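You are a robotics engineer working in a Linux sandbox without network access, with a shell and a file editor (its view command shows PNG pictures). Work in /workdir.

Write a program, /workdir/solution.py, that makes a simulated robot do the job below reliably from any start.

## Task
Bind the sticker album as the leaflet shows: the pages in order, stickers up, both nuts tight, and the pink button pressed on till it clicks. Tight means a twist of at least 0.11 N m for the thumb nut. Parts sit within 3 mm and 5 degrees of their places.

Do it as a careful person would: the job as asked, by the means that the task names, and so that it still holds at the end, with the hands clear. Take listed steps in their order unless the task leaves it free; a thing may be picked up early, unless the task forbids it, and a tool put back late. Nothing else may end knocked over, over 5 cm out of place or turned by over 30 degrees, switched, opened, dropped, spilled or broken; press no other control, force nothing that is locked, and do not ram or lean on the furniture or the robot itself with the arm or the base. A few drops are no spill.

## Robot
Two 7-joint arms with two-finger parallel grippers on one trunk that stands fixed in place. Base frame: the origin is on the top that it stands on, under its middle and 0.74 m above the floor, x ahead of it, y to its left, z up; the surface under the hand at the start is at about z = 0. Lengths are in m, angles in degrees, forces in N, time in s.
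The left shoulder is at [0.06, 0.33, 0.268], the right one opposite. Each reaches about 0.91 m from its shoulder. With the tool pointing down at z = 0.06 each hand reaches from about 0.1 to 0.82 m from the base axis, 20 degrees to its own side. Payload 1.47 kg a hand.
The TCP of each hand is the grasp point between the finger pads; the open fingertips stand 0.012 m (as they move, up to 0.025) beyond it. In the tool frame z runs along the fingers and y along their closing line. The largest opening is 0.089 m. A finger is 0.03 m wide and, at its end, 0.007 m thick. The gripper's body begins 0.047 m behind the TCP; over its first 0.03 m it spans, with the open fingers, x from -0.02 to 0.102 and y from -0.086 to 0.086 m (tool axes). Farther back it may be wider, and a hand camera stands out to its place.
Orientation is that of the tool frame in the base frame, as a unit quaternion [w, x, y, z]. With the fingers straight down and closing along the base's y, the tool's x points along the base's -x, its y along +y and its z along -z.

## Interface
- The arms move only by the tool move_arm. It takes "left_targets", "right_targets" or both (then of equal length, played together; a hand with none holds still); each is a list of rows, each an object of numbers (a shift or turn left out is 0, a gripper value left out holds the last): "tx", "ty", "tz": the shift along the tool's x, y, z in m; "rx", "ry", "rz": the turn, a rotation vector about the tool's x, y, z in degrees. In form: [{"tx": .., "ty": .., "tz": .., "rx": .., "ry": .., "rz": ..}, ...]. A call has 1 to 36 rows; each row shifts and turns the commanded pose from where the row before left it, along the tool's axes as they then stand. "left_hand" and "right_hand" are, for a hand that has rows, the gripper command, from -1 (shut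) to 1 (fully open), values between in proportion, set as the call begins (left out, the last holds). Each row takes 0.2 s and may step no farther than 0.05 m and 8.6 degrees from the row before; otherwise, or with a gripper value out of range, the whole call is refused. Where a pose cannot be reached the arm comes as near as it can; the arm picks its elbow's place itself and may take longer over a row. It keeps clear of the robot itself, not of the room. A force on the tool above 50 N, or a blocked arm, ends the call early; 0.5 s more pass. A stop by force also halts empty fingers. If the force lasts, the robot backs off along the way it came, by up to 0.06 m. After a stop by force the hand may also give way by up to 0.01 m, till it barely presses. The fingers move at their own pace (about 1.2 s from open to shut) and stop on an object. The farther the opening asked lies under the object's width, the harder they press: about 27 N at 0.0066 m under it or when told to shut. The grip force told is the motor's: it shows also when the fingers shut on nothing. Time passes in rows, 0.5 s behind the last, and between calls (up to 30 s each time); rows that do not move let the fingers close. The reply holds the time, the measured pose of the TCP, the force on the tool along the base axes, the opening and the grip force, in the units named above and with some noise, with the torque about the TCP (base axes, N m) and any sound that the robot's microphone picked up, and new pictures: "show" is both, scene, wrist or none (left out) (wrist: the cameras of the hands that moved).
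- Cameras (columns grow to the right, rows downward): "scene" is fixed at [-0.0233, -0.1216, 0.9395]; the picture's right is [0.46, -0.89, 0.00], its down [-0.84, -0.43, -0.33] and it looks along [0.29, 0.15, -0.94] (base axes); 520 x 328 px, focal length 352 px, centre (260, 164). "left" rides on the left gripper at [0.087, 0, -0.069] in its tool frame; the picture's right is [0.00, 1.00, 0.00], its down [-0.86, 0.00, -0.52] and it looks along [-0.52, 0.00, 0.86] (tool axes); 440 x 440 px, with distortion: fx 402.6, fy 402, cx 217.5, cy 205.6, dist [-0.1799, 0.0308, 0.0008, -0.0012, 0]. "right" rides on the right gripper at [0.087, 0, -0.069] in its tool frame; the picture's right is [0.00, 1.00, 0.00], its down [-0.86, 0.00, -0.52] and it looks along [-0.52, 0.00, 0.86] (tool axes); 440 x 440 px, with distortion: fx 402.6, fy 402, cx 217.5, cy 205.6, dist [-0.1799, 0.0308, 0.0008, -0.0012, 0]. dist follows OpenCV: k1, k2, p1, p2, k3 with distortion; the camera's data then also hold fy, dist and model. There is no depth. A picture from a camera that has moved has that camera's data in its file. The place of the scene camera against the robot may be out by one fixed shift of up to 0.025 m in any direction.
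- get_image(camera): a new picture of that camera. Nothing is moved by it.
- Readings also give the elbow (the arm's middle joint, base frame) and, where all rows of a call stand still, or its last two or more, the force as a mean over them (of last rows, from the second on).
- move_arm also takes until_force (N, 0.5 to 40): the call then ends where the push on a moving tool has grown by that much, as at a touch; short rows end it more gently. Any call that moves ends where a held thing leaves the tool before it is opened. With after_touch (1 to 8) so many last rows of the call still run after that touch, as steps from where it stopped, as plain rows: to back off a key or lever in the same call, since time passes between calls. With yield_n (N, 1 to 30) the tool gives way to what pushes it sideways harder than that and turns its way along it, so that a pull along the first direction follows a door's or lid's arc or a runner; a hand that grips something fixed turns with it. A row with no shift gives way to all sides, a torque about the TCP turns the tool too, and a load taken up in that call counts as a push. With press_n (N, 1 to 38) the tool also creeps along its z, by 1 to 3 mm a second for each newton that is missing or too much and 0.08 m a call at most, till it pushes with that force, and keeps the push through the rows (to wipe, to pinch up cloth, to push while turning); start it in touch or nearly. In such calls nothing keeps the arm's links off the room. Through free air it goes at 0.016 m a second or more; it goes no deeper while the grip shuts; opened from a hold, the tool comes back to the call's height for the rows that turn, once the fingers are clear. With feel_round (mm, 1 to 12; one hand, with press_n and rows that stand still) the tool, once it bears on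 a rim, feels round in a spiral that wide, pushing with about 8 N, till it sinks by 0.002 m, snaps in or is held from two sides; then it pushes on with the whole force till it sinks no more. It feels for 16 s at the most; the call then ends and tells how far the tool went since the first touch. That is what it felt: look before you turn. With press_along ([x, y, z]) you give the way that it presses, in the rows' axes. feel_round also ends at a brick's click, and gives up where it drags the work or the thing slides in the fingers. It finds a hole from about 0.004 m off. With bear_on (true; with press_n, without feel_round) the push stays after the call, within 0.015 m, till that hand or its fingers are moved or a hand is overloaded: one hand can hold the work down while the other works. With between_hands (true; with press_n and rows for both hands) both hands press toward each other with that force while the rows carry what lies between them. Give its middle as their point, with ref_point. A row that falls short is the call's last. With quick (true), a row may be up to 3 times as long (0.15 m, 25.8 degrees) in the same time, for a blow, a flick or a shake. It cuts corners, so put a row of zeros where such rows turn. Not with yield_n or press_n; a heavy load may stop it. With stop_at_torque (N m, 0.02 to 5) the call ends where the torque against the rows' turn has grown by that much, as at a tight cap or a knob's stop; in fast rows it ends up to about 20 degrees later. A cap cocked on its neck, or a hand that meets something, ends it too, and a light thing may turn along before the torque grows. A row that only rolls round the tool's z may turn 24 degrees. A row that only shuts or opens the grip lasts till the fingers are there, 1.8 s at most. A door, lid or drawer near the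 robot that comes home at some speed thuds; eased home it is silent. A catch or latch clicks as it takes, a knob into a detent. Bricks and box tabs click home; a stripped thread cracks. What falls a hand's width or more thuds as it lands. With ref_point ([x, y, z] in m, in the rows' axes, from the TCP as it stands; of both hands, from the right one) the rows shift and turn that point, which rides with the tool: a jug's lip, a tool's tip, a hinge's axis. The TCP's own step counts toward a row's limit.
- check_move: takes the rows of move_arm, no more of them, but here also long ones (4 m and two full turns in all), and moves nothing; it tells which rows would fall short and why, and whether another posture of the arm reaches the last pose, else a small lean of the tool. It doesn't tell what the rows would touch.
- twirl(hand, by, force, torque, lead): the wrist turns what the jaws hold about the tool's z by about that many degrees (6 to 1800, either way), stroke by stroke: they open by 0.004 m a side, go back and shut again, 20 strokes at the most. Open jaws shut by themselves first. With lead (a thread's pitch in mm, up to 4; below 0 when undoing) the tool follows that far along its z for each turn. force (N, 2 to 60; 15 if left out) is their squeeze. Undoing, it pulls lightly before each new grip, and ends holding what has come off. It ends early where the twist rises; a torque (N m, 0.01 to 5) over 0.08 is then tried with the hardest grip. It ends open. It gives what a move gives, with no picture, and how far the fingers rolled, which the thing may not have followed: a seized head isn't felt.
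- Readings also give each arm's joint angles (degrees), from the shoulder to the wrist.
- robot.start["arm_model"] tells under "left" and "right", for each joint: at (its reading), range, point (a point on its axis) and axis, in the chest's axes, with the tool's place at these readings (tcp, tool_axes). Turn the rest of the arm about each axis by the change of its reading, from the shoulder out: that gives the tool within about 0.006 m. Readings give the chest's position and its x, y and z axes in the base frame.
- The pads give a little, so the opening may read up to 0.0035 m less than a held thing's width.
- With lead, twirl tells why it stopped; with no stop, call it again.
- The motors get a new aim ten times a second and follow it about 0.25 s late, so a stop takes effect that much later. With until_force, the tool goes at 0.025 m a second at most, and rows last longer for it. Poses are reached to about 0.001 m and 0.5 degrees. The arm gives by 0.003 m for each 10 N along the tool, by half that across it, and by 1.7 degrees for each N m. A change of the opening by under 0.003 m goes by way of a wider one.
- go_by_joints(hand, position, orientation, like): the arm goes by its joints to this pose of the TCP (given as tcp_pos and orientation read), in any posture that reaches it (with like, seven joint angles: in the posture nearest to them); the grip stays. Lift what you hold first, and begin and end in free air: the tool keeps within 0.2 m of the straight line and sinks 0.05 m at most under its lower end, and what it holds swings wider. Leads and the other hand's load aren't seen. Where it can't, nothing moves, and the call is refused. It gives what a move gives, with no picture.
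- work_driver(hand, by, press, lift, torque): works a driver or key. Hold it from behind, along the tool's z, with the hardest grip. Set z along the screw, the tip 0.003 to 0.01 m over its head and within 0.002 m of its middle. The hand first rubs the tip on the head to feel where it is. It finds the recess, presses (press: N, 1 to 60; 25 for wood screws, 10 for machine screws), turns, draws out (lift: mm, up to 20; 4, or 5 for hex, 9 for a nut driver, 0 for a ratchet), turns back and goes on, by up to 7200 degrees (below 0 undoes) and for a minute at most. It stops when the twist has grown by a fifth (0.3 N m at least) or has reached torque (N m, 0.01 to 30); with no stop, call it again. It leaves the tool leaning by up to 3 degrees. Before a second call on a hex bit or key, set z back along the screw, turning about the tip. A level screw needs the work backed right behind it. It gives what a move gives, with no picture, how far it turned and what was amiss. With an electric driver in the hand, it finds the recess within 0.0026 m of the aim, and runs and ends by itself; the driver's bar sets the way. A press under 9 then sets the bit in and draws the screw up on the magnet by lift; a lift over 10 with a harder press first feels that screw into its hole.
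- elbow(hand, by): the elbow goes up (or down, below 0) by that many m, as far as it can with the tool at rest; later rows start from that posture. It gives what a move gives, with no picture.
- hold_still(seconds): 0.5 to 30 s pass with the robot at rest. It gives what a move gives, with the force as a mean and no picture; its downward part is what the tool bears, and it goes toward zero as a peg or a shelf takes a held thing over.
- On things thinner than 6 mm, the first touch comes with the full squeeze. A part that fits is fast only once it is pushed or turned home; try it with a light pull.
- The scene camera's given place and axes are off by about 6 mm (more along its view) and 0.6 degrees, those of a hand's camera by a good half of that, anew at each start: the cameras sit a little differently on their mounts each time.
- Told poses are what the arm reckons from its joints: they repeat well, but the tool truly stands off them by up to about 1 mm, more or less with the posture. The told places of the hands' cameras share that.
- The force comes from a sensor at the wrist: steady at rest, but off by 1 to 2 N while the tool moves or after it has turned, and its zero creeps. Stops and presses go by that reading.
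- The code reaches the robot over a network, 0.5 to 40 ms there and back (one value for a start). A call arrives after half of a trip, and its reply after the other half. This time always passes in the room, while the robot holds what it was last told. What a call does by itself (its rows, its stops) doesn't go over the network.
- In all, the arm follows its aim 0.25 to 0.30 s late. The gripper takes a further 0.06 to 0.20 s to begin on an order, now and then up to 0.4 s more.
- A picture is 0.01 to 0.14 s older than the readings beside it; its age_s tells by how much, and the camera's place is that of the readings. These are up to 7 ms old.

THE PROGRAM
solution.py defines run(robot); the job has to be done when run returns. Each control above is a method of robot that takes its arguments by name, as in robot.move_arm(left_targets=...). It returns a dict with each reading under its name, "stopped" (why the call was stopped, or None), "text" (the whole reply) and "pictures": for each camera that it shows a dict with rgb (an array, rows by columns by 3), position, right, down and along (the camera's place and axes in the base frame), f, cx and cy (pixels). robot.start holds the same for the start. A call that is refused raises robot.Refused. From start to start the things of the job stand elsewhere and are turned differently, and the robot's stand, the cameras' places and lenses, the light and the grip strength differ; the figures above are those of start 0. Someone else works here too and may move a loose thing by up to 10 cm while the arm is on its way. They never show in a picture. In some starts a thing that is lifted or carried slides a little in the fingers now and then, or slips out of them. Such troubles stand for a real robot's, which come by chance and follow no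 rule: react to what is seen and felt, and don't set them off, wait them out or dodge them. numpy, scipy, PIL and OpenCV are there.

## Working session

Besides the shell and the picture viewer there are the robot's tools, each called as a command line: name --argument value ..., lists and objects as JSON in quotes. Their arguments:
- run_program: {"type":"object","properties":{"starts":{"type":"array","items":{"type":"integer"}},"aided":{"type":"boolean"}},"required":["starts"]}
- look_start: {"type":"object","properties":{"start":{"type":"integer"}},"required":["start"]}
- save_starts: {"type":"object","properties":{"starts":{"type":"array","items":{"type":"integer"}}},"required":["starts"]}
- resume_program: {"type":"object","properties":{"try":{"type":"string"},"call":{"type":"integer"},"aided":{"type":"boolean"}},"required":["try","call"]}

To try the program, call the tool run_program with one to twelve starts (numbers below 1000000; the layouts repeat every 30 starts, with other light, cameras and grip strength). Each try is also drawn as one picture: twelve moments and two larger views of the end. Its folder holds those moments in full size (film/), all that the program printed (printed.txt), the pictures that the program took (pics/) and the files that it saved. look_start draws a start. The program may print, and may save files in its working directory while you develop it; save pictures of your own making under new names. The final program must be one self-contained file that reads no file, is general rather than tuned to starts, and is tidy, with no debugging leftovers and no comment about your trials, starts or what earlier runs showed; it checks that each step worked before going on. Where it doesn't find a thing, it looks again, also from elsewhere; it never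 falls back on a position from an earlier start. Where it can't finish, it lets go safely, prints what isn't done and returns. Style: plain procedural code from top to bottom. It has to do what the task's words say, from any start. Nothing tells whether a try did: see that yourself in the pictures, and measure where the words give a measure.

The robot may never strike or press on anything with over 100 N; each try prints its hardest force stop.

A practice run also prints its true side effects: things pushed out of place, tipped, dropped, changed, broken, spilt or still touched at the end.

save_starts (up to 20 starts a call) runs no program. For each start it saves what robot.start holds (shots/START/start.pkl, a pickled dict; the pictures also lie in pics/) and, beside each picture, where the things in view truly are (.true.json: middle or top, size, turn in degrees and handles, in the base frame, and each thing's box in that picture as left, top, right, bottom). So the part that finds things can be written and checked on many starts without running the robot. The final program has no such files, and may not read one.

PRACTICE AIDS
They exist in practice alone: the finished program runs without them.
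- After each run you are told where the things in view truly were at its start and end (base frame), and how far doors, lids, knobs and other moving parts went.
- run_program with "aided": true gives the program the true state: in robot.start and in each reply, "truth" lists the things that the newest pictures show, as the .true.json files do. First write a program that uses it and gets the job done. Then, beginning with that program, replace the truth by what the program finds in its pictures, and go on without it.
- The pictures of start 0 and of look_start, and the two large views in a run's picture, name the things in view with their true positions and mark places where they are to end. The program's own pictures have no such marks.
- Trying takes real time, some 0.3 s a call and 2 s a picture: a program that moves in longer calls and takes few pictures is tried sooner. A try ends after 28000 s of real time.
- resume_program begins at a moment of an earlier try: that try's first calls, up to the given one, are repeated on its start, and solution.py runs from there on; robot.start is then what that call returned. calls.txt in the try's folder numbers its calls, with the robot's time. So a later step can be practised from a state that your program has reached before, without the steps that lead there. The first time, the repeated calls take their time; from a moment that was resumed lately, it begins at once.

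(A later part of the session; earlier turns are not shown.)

```bash
cd /workdir && wc -l src/*.py && cat src/00_head.py src/10_arm.py
```

```text
  130 src/00_head.py
  240 src/10_arm.py
   65 src/15_room.py
  406 src/20_see.py
  211 src/30_flat.py
  134 src/40_small.py
  170 src/50_round.py
   94 src/60_fasten.py
   37 src/90_run.py
   39 src/95_dbg.py
 1526 total
"""Binds the sticker album: six pages, cover, spine bar, two thumb nuts, press button.

Poses are 4 x 4 matrices in the base frame. A flat part's frame lies in the middle of its top
face, x toward its holes, y along its length. Lengths are in m, angles in degrees.
"""
from contextlib import suppress
from itertools import chain

import cv2
import numpy as np
from scipy.optimize import least_squares

# The parts, as the leaflet orders them. Each page has its index tab at its own place.
PAGES = ('red', 'orange', 'yellow', 'green', 'blue', 'purple')
FLATS = PAGES + ('cover', 'bar')
TAB_Y = dict(zip(PAGES, (0.05, 0.03, 0.01, -0.01, -0.03, -0.05)))
HALF_LENGTH = 0.06
HALF_WIDTH = dict.fromkeys(PAGES + ('cover', 'back'), 0.026) | {'bar': 0.009}
THICK = dict.fromkeys(PAGES, 0.0025) | {'cover': 0.003, 'bar': 0.006, 'back': 0.0037}
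POST_X, POST_Y, POST_HEIGHT, POST_RADIUS = 0.017, 0.04, 0.033, 0.002
STUD_X, STUD_Y, STUD_HEIGHT = -0.012, -0.042, 0.005
# Radius and height of the rims that make up a round part, from its bore's end on.
PROFILE = {'nut': ((0.0067, 0), (0.0093, 0.0039), (0.0094, 0.0118), (0.004, 0.0128)),
           'button': ((0.0083, 0), (0.0091, 0.0084), (0.0063, 0.0112), (0.002, 0.012))}
HEIGHT = {'nut': 0.013, 'button': 0.012}
DIAMETER = {'nut': 0.019, 'button': 0.018}
NUT_PITCH, NUT_TORQUE = 0.8, 0.16  # mm and N m
BOARD_Z = 0.009
BOARD_HALF = (0.16, 0.295)
SUPPORT_HEIGHT = 0.008
LEAFLET_FOOT, LEAFLET_SLOPE = 0.18, 1.37
WALL_Y = -0.54
# Hue, its spread and the range of saturation of each part in a white-balanced picture.
COLOUR = {'red': (0, 9, 0.42, 1), 'orange': (26, 8, 0.5, 1), 'yellow': (52, 9, 0.45, 1),
          'green': (135, 22, 0.25, 1), 'blue': (217, 12, 0.35, 1), 'purple': (266, 18, 0.25, 1),
          'cover': (188, 14, 0.35, 1), 'back': (188, 14, 0.35, 1), 'bar': (-8, 29, 0.08, 0.46),
          'nut': (44, 13, 0.42, 1), 'button': (338, 20, 0.16, 0.55)}

# The robot. SIDE is the sign of y on a hand's own side.
SIDE = {'left': 1, 'right': -1}
OTHER = {'left': 'right', 'right': 'left'}
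FULL_GAP = 0.0888
FINGER_HALF = 0.015
GAPS = (0.0, 0.013, 0.022, 0.031, 0.044, 0.053, 0.062, 0.071, 0.0888)
TIP_DEPTHS = (0.0254, 0.0254, 0.0253, 0.0248, 0.0237, 0.0225, 0.0206, 0.0185, 0.0123)
TIP_GIVE = 0.0015
TRAVEL_Z = 0.15
# An elbow swings outward when the arm is folded far or the tool leans; a wall stands on the right.
ELBOW_OUT, ELBOW_MARGIN = {'left': 0.45, 'right': 0.355}, {'left': 2, 'right': 12}

S = {}


class Trouble(Exception):
    """A step that could not be done."""


# ---------------------------------------------------------------- geometry

def rot(vector):
    return cv2.Rodrigues(np.asarray(vector, float))[0]


def rotvec(matrix):
    return cv2.Rodrigues(np.ascontiguousarray(matrix))[0].ravel()


def rot_z(angle):
    return rot([0, 0, np.radians(angle)])


def frame(position, rotation=np.eye(3)):
    pose = np.eye(4)
    pose[:3, :3], pose[:3, 3] = rotation, position
    return pose


def inverse(pose):
    return frame(-pose[:3, :3].T @ pose[:3, 3], pose[:3, :3].T)


def apply(pose, points):
    return np.asarray(points, float) @ pose[:3, :3].T + pose[:3, 3]


def nudge(pose, change):
    return pose @ frame(change[:3], rot(change[3:6]))


def shifted(pose, shift):
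    return frame(pose[:3, 3] + shift, pose[:3, :3])


def at_height(pose, z):
    return shifted(pose, [0, 0, z - pose[2, 3]])


def grid(xs, ys):
    return np.array([[x, y, 0.0] for x in xs for y in ys])


def unit(vector):
    return np.asarray(vector, float) / np.linalg.norm(vector)


def wrap(angle):
    return (angle + 180) % 360 - 180


def heading(vector):
    return np.degrees(np.arctan2(vector[1], vector[0]))


def slant(axis):
    return np.degrees(np.arccos(np.clip(axis[2], -1, 1)))


def tool_pose(position, yaw, lean=0.0):
    """Fingers down, the camera looking toward yaw; lean tips the fingers that way too."""
    return frame(position, rot_z(yaw) @ np.diag([-1.0, 1, -1]) @ rot([0, -np.radians(lean), 0]))


def tool_yaw(pose):
    return wrap(heading(pose[:3, 1]) - 90)


def tip_depth(gap):
    """How far the fingertips stand beyond the TCP."""
    return float(np.interp(gap, GAPS, TIP_DEPTHS))


# ---------------------------------------------------------------- arm model

def shoulder(hand):
    return np.array([0.06, 0.33 * SIDE[hand]])


def arm_at(hand, joints):
    """The TCP's pose and each joint's point and axis at these joint angles."""
    model = S['robot'].start['arm_model'][hand]
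    pose, points, axes = frame(S['robot'].start['chest position']), [], []
    for rest, point, axis, angle in zip(model['at'], model['point'], model['axis'], joints):
        points.append(apply(pose, point))
        axes.append(pose[:3, :3] @ unit(axis))
        turn = rot(unit(axis) * np.radians(angle - rest))
        pose = pose @ frame(point - turn @ point, turn)
    tcp = pose @ frame(model['tcp'], np.transpose(model['tool_axes']))
    return tcp, np.array(points), np.array(axes)


def azimuth(hand, position):
    """The direction from the shoulder, counted toward the other arm."""
    return -SIDE[hand] * heading(position[:2] - shoulder(hand))


def wrist_roll(hand, pose):
    """About what the last joint reads in this pose."""
    return wrap(azimuth(hand, pose[:3, 3]) + SIDE[hand] * tool_yaw(pose) - 180)


def joints_for(hand, pose, first):
    """The joint angles for a pose with the first joint given, or None."""
    joints = np.array([first, -5, azimuth(hand, pose[:3, 3]) - first, 125, 0, 50,
                       wrist_roll(hand, pose)])
    for _ in range(40):
        tcp, points, axes = arm_at(hand, joints)
        error = np.r_[pose[:3, 3] - tcp[:3, 3], 0.3 * rotvec(pose[:3, :3] @ tcp[:3, :3].T)]
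        if np.abs(error).max() < 3e-4:
            low, high = np.transpose(S['robot'].start['arm_model'][hand]['range'])
            margin = np.array([5, 5, 5, ELBOW_MARGIN[hand], 5, 5, 8])
            return joints if np.all((joints > low + margin) & (joints < high - margin)) else None
        jac = np.vstack([np.cross(axes, tcp[:3, 3] - points).T, 0.3 * axes.T])[:, 1:]
        step = np.linalg.solve(jac.T @ jac + 1e-4 * np.eye(6), jac.T @ error)
        joints[1:] += np.degrees(step * min(1, 0.4 / np.abs(step).max()))
    return None


def posture(hand, poses):
    """Joint angles for the first pose from which all poses are reached with the elbow up and
    not swung outward, or None."""
    bearing = azimuth(hand, poses[-1][:3, 3])
    if hand == 'right' and bearing < 55 and slant(-poses[-1][:3, 2]) > 1:
        return None
    for first in 0.6 * bearing + np.array([0, -10, 10, -20, 20, -30, 30]):
        found = []
        for pose in poses:
            joints = joints_for(hand, pose, first)
            if joints is None:
                break
            elbow = arm_at(hand, joints)[1][3]
            if SIDE[hand] * elbow[1] > ELBOW_OUT[hand] or elbow[2] < 0.3:
                break
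            found.append(joints)
        else:
            return found[0]
    return None


# ---------------------------------------------------------------- moving

def tool(hand):
    """The measured pose of the TCP."""
    quat = unit(S['reading'][hand + '_orientation'])
    half = np.arctan2(np.linalg.norm(quat[1:]), quat[0])
    return frame(S['reading'][hand + '_tcp_pos'], rot(2 * quat[1:] / np.sinc(half / np.pi)))


def gap(hand):
    return S['reading'][hand + '_finger_gap']


def force(hand):
    return np.array(S['reading'][hand + '_wrist_force'])


def holds(hand):
    """Whether the fingers press on something."""
    return S['reading'][hand + '_gripper_force'] > 8 and gap(hand) > 0.006


def note(hand, reply, aim=None):
    """Keeps a reply, the commanded pose, from which the next rows count, and whether the button
    was last heard to snap on or to pop off."""
    S['reading'], heard = reply, str(reply.get('heard'))
    if 'snap' in heard or 'pop' in heard:
        S['clicked'] = heard.rfind('snap') > heard.rfind('pop')
    now = tool(hand)
    if aim is not None:
        miss = inverse(now) @ aim
        if np.linalg.norm(miss[:3, 3]) < 0.004 and np.linalg.norm(rotvec(miss[:3, :3])) < 0.035:
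            now = aim
    S['aim'][hand] = now
    dbg_call(hand, reply, aim)  #DBG
    if 'arm was blocked' in (reply['stopped'] or ''):
        raise Trouble(f'the {hand} arm met something')
    return reply


def follow(hand, poses, **options):
    """Moves through closely spaced poses; ends at the first stop."""
    for start in range(0, len(poses), 36):
        path = [S['aim'][hand]] + poses[start:start + 36]
        rows = []
        for last, pose in zip(path, path[1:]):
            step = inverse(last) @ pose
            values = np.r_[step[:3, 3], np.degrees(rotvec(step[:3, :3]))]
            rows.append(dict(zip(('tx', 'ty', 'tz', 'rx', 'ry', 'rz'), map(float, values))))
        reply = S['robot'].move_arm(**{hand + '_targets': rows}, **options)
        aim = path[-1]
        if "on the row's line" in reply['text']:
            way = unit(aim[:3, 3] - path[0][:3, 3] + 1e-9)
            aim = shifted(aim, way * (way @ (reply[hand + '_tcp_pos'] - aim[:3, 3])))
        elif reply['stopped'] or 'press_n' in options or 'out of reach' in reply['text']:
            aim = None
        note(hand, reply, aim)
        if aim is not path[-1]:
            break
    return reply


def line(hand, start, end, step):
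    """Poses along a straight line; the wrist turns the way round that its joint allows."""
    spin = wrap(tool_yaw(end) - tool_yaw(start))
    swing = azimuth(hand, end[:3, 3]) - azimuth(hand, start[:3, 3])
    if abs(spin) > 30 and abs(wrist_roll(hand, start) + swing + SIDE[hand] * spin) > 180:
        spin -= 360 * np.sign(spin)
    rest = rotvec(start[:3, :3].T @ rot_z(-spin) @ end[:3, :3])
    shift = end[:3, 3] - start[:3, 3]
    count = int(np.ceil(max(np.linalg.norm(shift) / step,
                            (abs(spin) + np.degrees(np.linalg.norm(rest))) / 8, 1)))
    return [frame(start[:3, 3] + s * shift, rot_z(s * spin) @ start[:3, :3] @ rot(s * rest))
            for s in np.arange(1, count + 1) / count]


def glide(hand, pose, step=0.03, **options):
    return follow(hand, line(hand, S['aim'][hand], pose, step), **options)


def feel(hand, pose, push=4, step=0.003):
    """Goes toward a pose; tells whether something was touched on the way."""
    return bool(glide(hand, pose, step, until_force=push)['stopped'])


def rise(hand, z, step=0.03):
    if S['aim'][hand][2, 3] < z - 0.002:
        glide(hand, at_height(S['aim'][hand], z), step)


def settle(hand, pose, tolerance=0.0005):
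    """Goes to a pose and trims away what the joints leave over."""
    glide(hand, pose, 0.01)
    for _ in range(5):
        miss = pose[:3, 3] - tool(hand)[:3, 3]
        if np.linalg.norm(miss * [1, 1, 0.6]) < tolerance:
            break
        S['aim'][hand] = shifted(pose, -0.6 * miss)
        glide(hand, pose)


def jaws(hand, width):
    """The option that sets the fingers to a width during a move."""
    return {hand + '_hand': float(np.clip(2 * width / FULL_GAP - 1, -1, 1))}


def set_gap(hand, width):
    if abs(gap(hand) - width) > 0.001:
        follow(hand, [S['aim'][hand]], **jaws(hand, width))


def swing(hand, pose, joints):
    """Goes by the joints, through free air; failing that, along a line."""
    turn = rotvec(pose[:3, :3])
    half = np.linalg.norm(turn) / 2
    quat = np.r_[np.cos(half), turn / 2 * np.sinc(half / np.pi)]
    try:
        note(hand, S['robot'].go_by_joints(hand=hand, position=pose[:3, 3].tolist(),
                                           orientation=quat.tolist(), like=joints.tolist()), pose)
    except S['robot'].Refused:
        print('REFUSED', sys.exc_info()[1], fmt(pose))  #DBG
        glide(hand, pose, until_force=10)


def is_at(hand, pose):
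    miss = inverse(tool(hand)) @ pose
    return np.linalg.norm(miss[:3, 3]) < 0.006 and np.linalg.norm(rotvec(miss[:3, :3])) < 0.05


def park(hand):
    """Takes a hand high and out of the other's way."""
    side = SIDE[hand]
    y = max(0.34, side * S['middle'][1] + 0.4) if 'middle' in S else 0.36
    pose = tool_pose([0.45, side * y, 0.38], 90 * side)
    if np.linalg.norm(tool(hand)[:3, 3] - pose[:3, 3]) > 0.03:
        rise(hand, TRAVEL_Z)
        swing(hand, pose, posture(hand, [pose]))


def travel(hand, pose, then=()):
    """Brings a hand to a pose from above, in a posture that also suits the poses to come. Tells
    whether it got there."""
    high = at_height(pose, max(pose[2, 3], TRAVEL_Z))
    joints = posture(hand, [high, pose, *then])
    if joints is None:
        return False
    park(OTHER[hand])
    rise(hand, TRAVEL_Z)
    swing(hand, high, joints)
    if pose[2, 3] < high[2, 3] and is_at(hand, high):
        glide(hand, pose)
    return is_at(hand, pose)


def reaches(hand, pose):
    return posture(hand, [at_height(pose, max(pose[2, 3], TRAVEL_Z)), pose]) is not None


def carry(hand, pose):
    """Takes what the hand holds along a level line that keeps off the arm's own base."""
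    poses = line(hand, S['aim'][hand], pose, 0.025)
    least = min(0.24, *(np.linalg.norm(p[:2, 3] - shoulder(hand)) for p in (poses[0], pose)))
    for p in poses:
        out = p[:2, 3] - shoulder(hand)
        p[:2, 3] = shoulder(hand) + unit(out) * max(least, np.linalg.norm(out))
    follow(hand, poses)


def hands_for(position):
    """Both hands, the better placed one first."""
    return sorted(SIDE, key=lambda hand: abs(np.linalg.norm(position[:2] - shoulder(hand)) - 0.36))
```

```bash
cd /workdir && cat src/15_room.py src/20_see.py
```

```text
# ---------------------------------------------------------------- the room

def floor_at(points, margin=0.0):
    """The height of the board or, beside it, of the table."""
    return BOARD_Z * np.all(np.abs(points[..., :2] - S['middle'][:2]) - margin < BOARD_HALF, axis=-1)


def tall_at(points):
    """The height of the leaning leaflet, the wall, the trunk and the arms' bases."""
    x, y = (points[:, :2] - S['middle'][:2]).T
    height = np.clip((x - S['leaflet']) * LEAFLET_SLOPE, 0, 0.28) * (np.abs(y) < 0.33)
    height[y < WALL_Y] = 1.0
    for x_most, y_most, top in ((0.085, 0.05, 0.12), (0.045, 0.045, 1.0)):
        height[(points[:, 0] < x_most) & (np.abs(points[:, 1]) < y_most)] = top
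    for hand in SIDE:
        distance = np.linalg.norm(points[:, :2] - shoulder(hand), axis=1)
        height[distance < np.interp(points[:, 2], [0.12, 0.2], [0.072, 0.11])] = 1.0
    return height


def low_at(points, margin):
    """The height of the board and of what stands on it, each thing widened by a margin."""
    height, z = floor_at(points, margin), S['middle'][2]
    boxes = [(pose, 0, y, 0.019, 0.006, BOARD_Z + SUPPORT_HEIGHT)
             for pose in S['home'].values() for y in (-0.025, 0.025)]
    album, cover = S['album']['left'], z + min(S['stack'], stack_height('bar'))
    boxes += [(album, 0, 0, 0.035, 0.069, z + 0.002), (album, -0.003, 0, 0.031, 0.062, cover),
              (album, POST_X, 0, 0.01, 0.062, z + S['stack']),
              (album, STUD_X, STUD_Y, 0.004, 0.004, cover + STUD_HEIGHT)]
    boxes += [(album, POST_X, y, 0.004, 0.004, z + POST_HEIGHT) for y in (-POST_Y, POST_Y)]
    boxes += [(frame(place), 0, 0, 0.011, 0.011, place[2] + 0.01)
              for place in S['others'] + S['fixed']]
    for pose, x, y, half_x, half_y, top in boxes:
        outside = np.abs(apply(inverse(pose), points)[:, :2] - [x, y]) - [half_x, half_y]
        height = np.maximum(height, top * np.all(outside < margin, axis=1))
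    return height


def hand_points(opening):
    """Points on the outside of the fingers, the gripper and the wrist, in the tool's frame."""
    tip, across = tip_depth(opening), np.linspace(-FINGER_HALF, FINGER_HALF, 7)
    parts = [grid(across, [-opening / 2 - thick, opening / 2 + thick]) + [0, 0, tip - up]
             for thick, up in ((-0.004, 0), (0, 0), (0.004, 0), (0.008, 0), (0.013, 0.016), (0.03, 0.04))]
    parts += [grid(np.linspace(-0.02, 0.102, 7), np.linspace(-0.086, 0.086, 9)) + [0, 0, z]
              for z in (-0.047, -0.077)]
    parts += [grid([-0.06, 0, 0.06, 0.12], [-0.05, 0, 0.05]) + [0, 0, z]
              for z in (-0.11, -0.16, -0.22)]
    return np.vstack(parts)


def clearance(pose, opening, margin):
    """How far the hand at a pose is above the things under it. Behind the fingers, where its
    points lie far apart, the margin is wider."""
    local = hand_points(opening)
    margin = margin + np.interp(-local[:, 2:], (0.04, 0.047, 0.11), (0, 0.01, 0.025))
    points = apply(pose, local)
    return (points[:, 2] - np.maximum(tall_at(points), low_at(points, margin))).min()


def has_room(pose, opening):
    """Whether the hand at a pose is clear of the tall things."""
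    points = apply(pose, hand_points(opening))
    return np.all(np.maximum(points[:, 2], 0) >= tall_at(points))

# ---------------------------------------------------------------- pictures

def look(hand):
    """A new picture from a hand at rest, with its colours balanced."""
    pic = dict(follow(hand, [S['aim'][hand]], show='wrist')['pictures'][hand])
    return prepare(pic, hand, tool(hand), gap(hand))


def prepare(pic, hand, pose, opening):
    rgb = pic['rgb'].astype(np.float32)
    bright = rgb.max(2)
    plain = (bright - rgb.min(2) < 0.35 * bright) & (bright > 60) & (bright < 245)
    if plain.mean() > 0.2:
        S['white'][hand] = np.median(rgb[plain] / rgb[plain].mean(1)[:, None], 0)
    smooth = cv2.GaussianBlur(rgb / S['white'][hand], (0, 0), 0.8)
    u, _, v = np.linalg.svd(np.transpose([pic['right'], pic['down'], pic['along']]))
    pic.update(hand=hand, tool=pose, gap=opening, told=frame(pic['position'], u @ v), smooth=smooth,
               hsv=cv2.cvtColor(smooth / 255, cv2.COLOR_RGB2HSV))
    dbg_pic(pic)  #DBG
    return pic


def camera(pic):
    """The camera's pose, with its mount's error taken out."""
    return nudge(pic['told'], S['mount'][pic['hand']])


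def lens(pic):
    scale = 1 + S['mount'][pic['hand']][6]
    return np.array([pic['f'], pic['fy']]) * scale, np.array([pic['cx'], pic['cy']])


def project(pic, points):
    local = apply(inverse(camera(pic)), points)
    depth = np.maximum(local[..., 2], 1e-4)
    x, y = np.clip(local[..., 0] / depth, -1, 1), np.clip(local[..., 1] / depth, -1, 1)
    k1, k2, p1, p2, k3 = pic['dist']
    r = x * x + y * y
    radial = 1 + r * (k1 + r * (k2 + r * k3))
    focal, centre = lens(pic)
    return centre + focal * np.stack([x * radial + 2 * p1 * x * y + p2 * (r + 2 * x * x),
                                      y * radial + 2 * p2 * x * y + p1 * (r + 2 * y * y)], -1)


def rays(pic, pixels):
    focal, centre = lens(pic)
    flat = ((np.asarray(pixels, float) - centre) / focal).reshape(-1, 1, 2)
    flat = cv2.undistortPoints(flat, np.eye(3), np.asarray(pic['dist'], float))[:, 0]
    return np.c_[flat, np.ones(len(flat))] @ camera(pic)[:3, :3].T


def on_plane(pic, pixels, z):
    eye, directions = camera(pic)[:3, 3], rays(pic, pixels)
    return eye + directions * ((z - eye[2]) / np.minimum(directions[:, 2], -0.05))[:, None]


def sample(image, pixels):
    pixels = pixels.reshape(len(pixels), -1, 2).astype(np.float32)
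    return cv2.remap(image, pixels[..., 0], pixels[..., 1], cv2.INTER_LINEAR,
                     borderMode=cv2.BORDER_REPLICATE)


def in_view(pic, points, margin=0.001):
    """Which points lie in the picture and not behind a finger."""
    pixels = project(pic, points)
    seen = np.all((pixels > 4) & (pixels < np.array(pic['rgb'].shape[1::-1]) - 5), axis=1)
    back = inverse(pic['tool'])
    eye, ends = apply(back, camera(pic)[:3, 3]), apply(back, points)
    tip = tip_depth(pic['gap'])
    for x in np.linspace(-FINGER_HALF - margin, FINGER_HALF + margin, 12):
        share = (x - eye[0]) / np.minimum(ends[:, 0] - eye[0], -1e-6)
        _, y, z = (eye + share[:, None] * (ends - eye)).T
        thickness = np.interp(tip - z, [0.012, 0.016, 0.04], [0.007, 0.012, 0.03])
        across = np.abs(y) - pic['gap'] / 2
        seen &= ~((share < 1.02) & (z < tip + margin) & (across > -margin)
                  & (across < thickness + margin))
    return seen


def coloured(hsv, name):
    hue, spread, least, most = COLOUR[name]
    return ((np.abs(wrap(hsv[..., 0] - hue)) < spread) & (hsv[..., 1] > least)
            & (hsv[..., 1] <= most) & (hsv[..., 2] > 0.12))


def share_coloured(pic, name, points):
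    """The share of these points that show the part's colour; nan if few are in view."""
    seen = in_view(pic, points)
    if seen.sum() < 0.2 * len(points):
        return np.nan
    return coloured(sample(pic['hsv'], project(pic, points[seen])), name).mean()


def patches(pic, name):
    """The outlines of the patches that have a part's colour."""
    mask = coloured(pic['hsv'], name).astype(np.uint8)
    mask = cv2.morphologyEx(mask, cv2.MORPH_CLOSE, np.ones((3, 3), np.uint8))
    mask = cv2.morphologyEx(mask, cv2.MORPH_OPEN, np.ones((3, 3), np.uint8))
    contours = cv2.findContours(mask, cv2.RETR_EXTERNAL, cv2.CHAIN_APPROX_NONE)[0]
    return [c[:, 0] for c in contours if cv2.contourArea(c) > 30]


# ---------------------------------------------------------------- seeing flat parts

def rest_height(name):
    """The height of a part's top as it is laid out."""
    return BOARD_Z + THICK[name] + (0 if name == 'back' else SUPPORT_HEIGHT)


def pictured_share(pic, name, pose, x):
    """How much of a lengthwise band is taken up by stickers or the label."""
    band = grid(x + np.array([-0.002, 0, 0.002]), np.linspace(-0.05, 0.05, 40))
    return 1 - share_coloured(pic, name, apply(pose, band))


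def shows_margin(pic, name, pose):
    """Whether the plain margin along the holes has this part's colour."""
    margin = grid([HALF_WIDTH[name] - 0.004], np.linspace(-0.055, 0.055, 30))
    return share_coloured(pic, name, apply(pose, margin)) > 0.5


def fit_patch(pic, name, contour, guess):
    """Lifts and tilts a rough pose till the part's outline lies on a patch's. Gives the share of
    the patch's outline that agrees, and the pose."""
    eye, directions = camera(pic)[:3, 3], rays(pic, contour[::max(1, len(contour) // 100)])
    spread = np.array([0.01, 0.01, 0.006, 0.08, 0.08, 0.1])

    def outside(change):
        back = inverse(nudge(guess, change) @ frame([0, 0, -THICK[name] / 2]))
        start, ways = apply(back, eye), directions @ back[:3, :3].T
        local = start[:2] - ways[:, :2] * start[2] / np.minimum(ways[:, 2:], -0.05)
        return (np.abs(local) - [HALF_WIDTH[name], HALF_LENGTH]).max(1)

    change = np.zeros(6)
    for soft in (0.004, 0.0015):
        change = least_squares(lambda x: np.r_[softened(outside(x) / soft), 0.7 * x / spread],
                               change, x_scale=spread, max_nfev=15).x
    return np.mean(np.abs(outside(change)) < 0.0025), nudge(guess, change)


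def patch_pose(pic, name, contour):
    """The rough pose of a flat part that makes this patch, lying or leaning, or None."""
    fits = []
    for roll in np.radians((0, 30, -30, 55, -55)):
        z = rest_height(name) + 0.5 * HALF_WIDTH[name] * abs(roll)
        ground = on_plane(pic, contour, z)[:, :2].astype(np.float32)
        middle, size, angle = cv2.minAreaRect(ground * 1000)
        if size[0] > size[1]:
            size, angle = size[::-1], angle + 90
        if 90 < size[1] < 170 and 0.45 < size[0] / 2000 / HALF_WIDTH[name] < 2.2:
            guess = frame([*np.divide(middle, 1000), z], rot_z(wrap(2 * angle) / 2) @ rot([0, roll, 0]))
            share, pose = fit_patch(pic, name, contour, guess)
            fits.append((share - 0.05 * abs(roll), pose))
            if share > 0.85 and slant(pose[:3, 2]) < 10:
                break
    share, pose = max(fits, key=lambda fit: fit[0], default=(0, None))
    return pose if share > 0.6 else None


def spot_flats(pic, name):
    """Rough poses of the things in a picture that look like this part, face up."""
    found = []
    for contour in patches(pic, name):
        pose = patch_pose(pic, name, contour)
        if pose is None or not on_table(pose[:3, 3], -0.02) or not -0.008 < pose[2, 3] < 0.06:
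            continue
        if name != 'bar':
            near, far = (pictured_share(pic, name, pose, x) for x in (-0.012, 0.012))
            if not (max(near, far) < 0.2 if name == 'back' else abs(near - far) > 0.2):
                continue
            if name != 'back' and far > near:
                pose = pose @ frame([0, 0, 0], rot_z(180))
        found.append(pose)
    return found


def on_table(position, margin=0.0):
    """Whether a place lies before the leaflet, whose drawings have the parts' colours."""
    limit = S['middle'][0] + 0.21 if 'middle' in S else 0.55
    return 0 < position[0] < limit + margin and abs(position[1]) < 0.7


def outline(name):
    """Points along the rim of a flat part's top face, and their outward directions."""
    width, points, normals = HALF_WIDTH[name], [], []
    for side in (-1, 1):
        for y in np.arange(-0.057, 0.058, 0.002):
            if side > 0 or abs(y - TAB_Y.get(name, 1)) > 0.013:
                points.append([side * width, y, 0])
                normals.append([side, 0, 0])
        for x in np.arange(0.002 - width, width - 0.0019, 0.001):
            points.append([x, side * HALF_LENGTH, 0])
            normals.append([0, side, 0])
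    return np.array(points, float), np.array(normals, float)


def edge_offsets(slope, weight, offsets):
    """Where each row of slope has its best peak, and whether that is a true edge."""
    a, b, c = slope[:, :-2], slope[:, 1:-1], slope[:, 2:]
    merit = b * (weight * np.ones_like(slope))[:, 1:-1] * ((b >= a) & (b >= c))
    best = np.arange(len(slope)), merit.argmax(1)
    a, b, c = a[best], b[best], c[best]
    return offsets[1:-1][best[1]] + 0.25 * (a - c) / np.minimum(a - 2 * b + c, -1e-6), merit[best] > 1


def off_colour(profiles, colour):
    """How far pixels are from a colour in light or shade."""
    light = np.clip(profiles @ colour / (colour @ colour), 0.4, 1.3)
    return np.linalg.norm(profiles - light[..., None] * colour, axis=-1)


def teal(profiles):
    return np.maximum(profiles[..., 2] - profiles[..., 0], 0)


def flat_edges(pic, name, pose, reach, rim):
    """Pairs points of a part's outline with the edges found near them in the picture. The
    outline is its silhouette or, with rim, that of its top face, for a part in the stack."""
    points, normals = outline(name)
    inner = apply(pose, points - 0.0025 * normals)
    if not rim:
        eye = apply(inverse(pose), camera(pic)[:3, 3])
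        points[((eye - points) * normals).sum(1) > 0, 2] -= THICK[name]
    seen = in_view(pic, apply(pose, points))
    if seen.sum() < 20:
        return None
    points, normals, inner = points[seen], normals[seen], project(pic, inner[seen])
    pixels = project(pic, apply(pose, points))
    along = project(pic, apply(pose, points + 1e-4 * np.cross([0, 0, 1], normals))) - pixels
    across = along[:, ::-1] * [1, -1] / np.linalg.norm(along, axis=1)[:, None]
    across *= np.sign((across * (project(pic, apply(pose, points + 1e-4 * normals)) - pixels))
                      .sum(1))[:, None]
    own = coloured(sample(pic['hsv'], inner), name)[:, 0]
    if own.sum() < 10:
        return None
    colour = np.median(sample(pic['smooth'], inner)[own, 0], 0)
    offsets = np.arange(-reach - 0.5, reach + 0.6, 0.5)
    inside, before, after = (
        sample(pic['smooth'], pixels[:, None] + across[:, None] * (offsets + shift)[:, None])
        for shift in (-2.5, -0.5, 0.5))
    if name == 'back':
        slope, weight, offsets = teal(before) - teal(after), 1, offsets + 0.3
    elif rim:
        slope = np.linalg.norm(after - before, axis=-1)
        weight = np.exp(-((inside - colour) ** 2).sum(-1) / (0.09 * colour @ colour))
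    else:
        slope = off_colour(after, colour) - off_colour(before, colour)
        weight = 1 / (1 + (off_colour(inside, colour) / (0.08 * np.linalg.norm(colour))) ** 4)
    exact, good = edge_offsets(slope, weight, offsets)
    if good.sum() < 15:
        return None
    return points[good], (pixels + across * exact[:, None])[good], across[good], len(points)


def softened(errors):
    """Errors with the outliers tamed."""
    return np.sign(errors) * np.sqrt(np.log1p(errors ** 2))


def edge_misses(pic, pose, edges):
    points, pixels, across, _ = edges
    return ((project(pic, apply(pose, points)) - pixels) * across).sum(1)


def fit_flat(pic, name, guess, spread, rim=False, reaches=(16, 8, 4, 3)):
    """Fits a part's outline to a picture. spread tells how far each of the six coordinates may
    be from the guess. Gives the pose and the share of the visible outline that agrees."""
    spread = np.r_[spread[:3], np.radians(spread[3:])]
    change = np.zeros(6)
    for reach in reaches:
        edges = flat_edges(pic, name, nudge(guess, change), reach, rim)
        if edges is None:
            return guess, 0.0
        soft = max(0.5, reach / 5)

        def misses(x):
            errors = edge_misses(pic, nudge(guess, x), edges) / soft
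            return np.r_[softened(errors), 2 * x / spread]

        change = least_squares(misses, change, x_scale=spread, max_nfev=20).x
    pose = nudge(guess, change)
    score = (np.abs(edge_misses(pic, pose, edges)) < 1).sum() / edges[3]
    dbg_fit(pic, name, pose, edges, score)  #DBG
    return pose, score


# ---------------------------------------------------------------- finding the album

def view_pose(target, yaw, height):
    """The upright tool's pose at this height that has the target in the picture's middle."""
    pose = tool_pose([target[0], target[1], height], yaw)
    return pose @ frame([0.6 * (height + 0.069 - target[2]) - 0.087, 0, 0])


def find_album():
    """Roughly finds the album's back in its jig."""
    park('right')
    for x, y in ((0.3, 0.05), (0.26, -0.05), (0.36, 0.15), (0.3, -0.15), (0.2, 0.05)):
        travel('left', tool_pose([x, y, 0.3], 0, -15))
        found = spot_flats(look('left'), 'back')
        if found:
            pose = min(found, key=lambda pose: pose[0, 3])
            S['middle'] = np.r_[pose[:2, 3], rest_height('back')]
            S['album'] = dict.fromkeys(SIDE, frame(S['middle'], rot_z(heading(pose[:3, 0]))))
            return
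    raise Trouble("the album's back was not found")


def calibrate(hand):
    """Views the album's back from several sides and touches it. That gives the error of the
    camera's mount and the back's pose as this arm reckons it."""
    side, album, pics = SIDE[hand], S['album'][hand], []
    yaw = heading(album[:3, 0])
    set_gap(hand, FULL_GAP)
    for turn, height, dx, dy in ((90, 0.24, 0, 0.07), (20, 0.1, 0.025, 0), (180, 0.1, -0.025, 0),
                                 (90, 0.1, 0.03, 0), (90, 0.1, -0.03, 0)):
        pose = view_pose(album[:3, 3] + [dx, side * dy, 0], yaw + side * turn, height)
        (glide if pics else travel)(hand, pose)
        pics.append(look(hand))
    S['views'].append(pics[0])
    rough = [min(spot_flats(pic, 'back'), default=album,
                 key=lambda pose: np.linalg.norm(pose[:3, 3] - album[:3, 3])) for pic in pics]
    rough = [fit_flat(pic, 'back', pose, (0.01, 0.01, 0.005, 3, 3, 5), True)[0]
             for pic, pose in zip(pics, rough)]
    edges = [flat_edges(pic, 'back', pose, 3, True) for pic, pose in zip(pics, rough)]
    if any(e is None for e in edges):
        return False

    width, middle = 0.02, np.mean([pose[:3, 3] for pose in rough], 0)
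    level = tool_pose(middle + [0, 0, tip_depth(width)], yaw + 90 * side)
    glide(hand, at_height(level, 0.09), **jaws(hand, width))
    feel(hand, at_height(level, album[2, 3] + tip_depth(width) + 0.005), step=0.005)
    touched = feel(hand, at_height(level, album[2, 3] + tip_depth(width) - 0.005), 3, 0.001)
    z = tool(hand)[2, 3] - tip_depth(gap(hand))
    print('touch', touched, z)  #DBG
    rise(hand, 0.1)
    if not touched or abs(z - album[2, 3]) > 0.004:
        return False

    def album_at(x):
        return frame([middle[0] + x[7], middle[1] + x[8], z], rot_z(yaw + np.degrees(x[9])))

    spread = np.array([0.003] * 3 + [0.005] * 3 + [0.007, 0.02, 0.02, 0.1])

    def misses(x):
        S['mount'][hand] = x[:7]
        errors = [edge_misses(pic, album_at(x), e) for pic, e in zip(pics, edges)]
        return np.r_[0.25 * softened(np.concatenate(errors)), x / spread]

    best = least_squares(misses, np.zeros(10), x_scale=spread).x
    error = np.median(np.abs(misses(best))) / 0.25
    S['album'][hand] = S['jig'][hand] = album_at(best)
    S['middle'] = S['album'][hand][:3, 3]
    print('CAL', hand, best[:3] * 1000, np.degrees(best[3:6]), best[6], fmt(album_at(best)), 'err %.2f' % error)  #DBG
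    return error < 0.7


def track_posts(pic):
    """Finds the posts' tips by their outlines, since the album can shift in its jig."""
    jig, rim = S['jig'][pic['hand']], []
    eye = apply(inverse(jig), camera(pic)[:3, 3])
    for y in (-POST_Y, POST_Y):
        tip = np.array([POST_X, y, POST_HEIGHT - POST_RADIUS])
        side = unit(np.cross(tip - eye, [0, 0, 1]))
        end = unit(np.cross(side, tip - eye))
        rim += [(tip - [0, 0, down], sign * side)
                for down in np.linspace(0.001, 0.005, 4) for sign in (-1, 1)]
        rim += [(tip, np.cos(a) * side + np.sin(a) * end) for a in np.linspace(0, np.pi, 9)]
    axes, normals = np.transpose(rim, (1, 0, 2))
    shifts = grid(*[np.linspace(-0.0032, 0.0032, 33)] * 2)
    inner, outer = (
        sample(pic['smooth'], project(pic, apply(jig, shifts[:, None] + axes + radius * normals)))
        for radius in (POST_RADIUS - 0.0005, POST_RADIUS + 0.0005))
    shift = shifts[np.sqrt(np.linalg.norm(inner - outer, axis=-1)).mean(1).argmax()]
    print('POSTS %.1f %.1f  %.2f' % (*shift[:2] * 1000, share_coloured(pic, 'nut', apply(jig, axes + shift))))  #DBG
    if share_coloured(pic, 'nut', apply(jig, axes + shift)) > 0.6:
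        shift = shift * (np.linalg.norm(shift) > 0.0009)
        S['album'] = {hand: pose @ frame(shift) for hand, pose in S['jig'].items()}


def overviews():
    """Camera poses that between them show the whole table before the leaflet."""
    x, y = S['middle'][:2]
    for hand, dx, dy, yaw, height in (
            ('left', 0.0, 0.0, 90, 0.3), ('right', 0.0, 0.0, -90, 0.3),
            ('left', 0.0, 0.0, 0, 0.3), ('left', -0.12, 0.0, 180, 0.25),
            ('left', 0.05, 0.25, 0, 0.3), ('right', 0.05, -0.25, 0, 0.3),
            ('left', -0.1, 0.3, 130, 0.25), ('right', -0.1, -0.25, -130, 0.25),
            ('left', 0.1, 0.0, 0, 0.2), ('left', 0.0, 0.35, 70, 0.3)):
        pose = view_pose([x + dx, y + dy, 0], yaw, height)
        if has_room(pose, FULL_GAP) and reaches(hand, pose):
            yield hand, pose


def sightings(spot):
    """Yields what spot finds, first in the pictures at hand, then in new ones from all round."""
    for pic in S['views'][::-1]:
        yield from spot(pic)
    S['views'] = []
    for hand, pose in overviews():
        set_gap(hand, FULL_GAP)
        if travel(hand, pose):
            S['views'].append(look(hand))
            yield from spot(S['views'][-1])
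```

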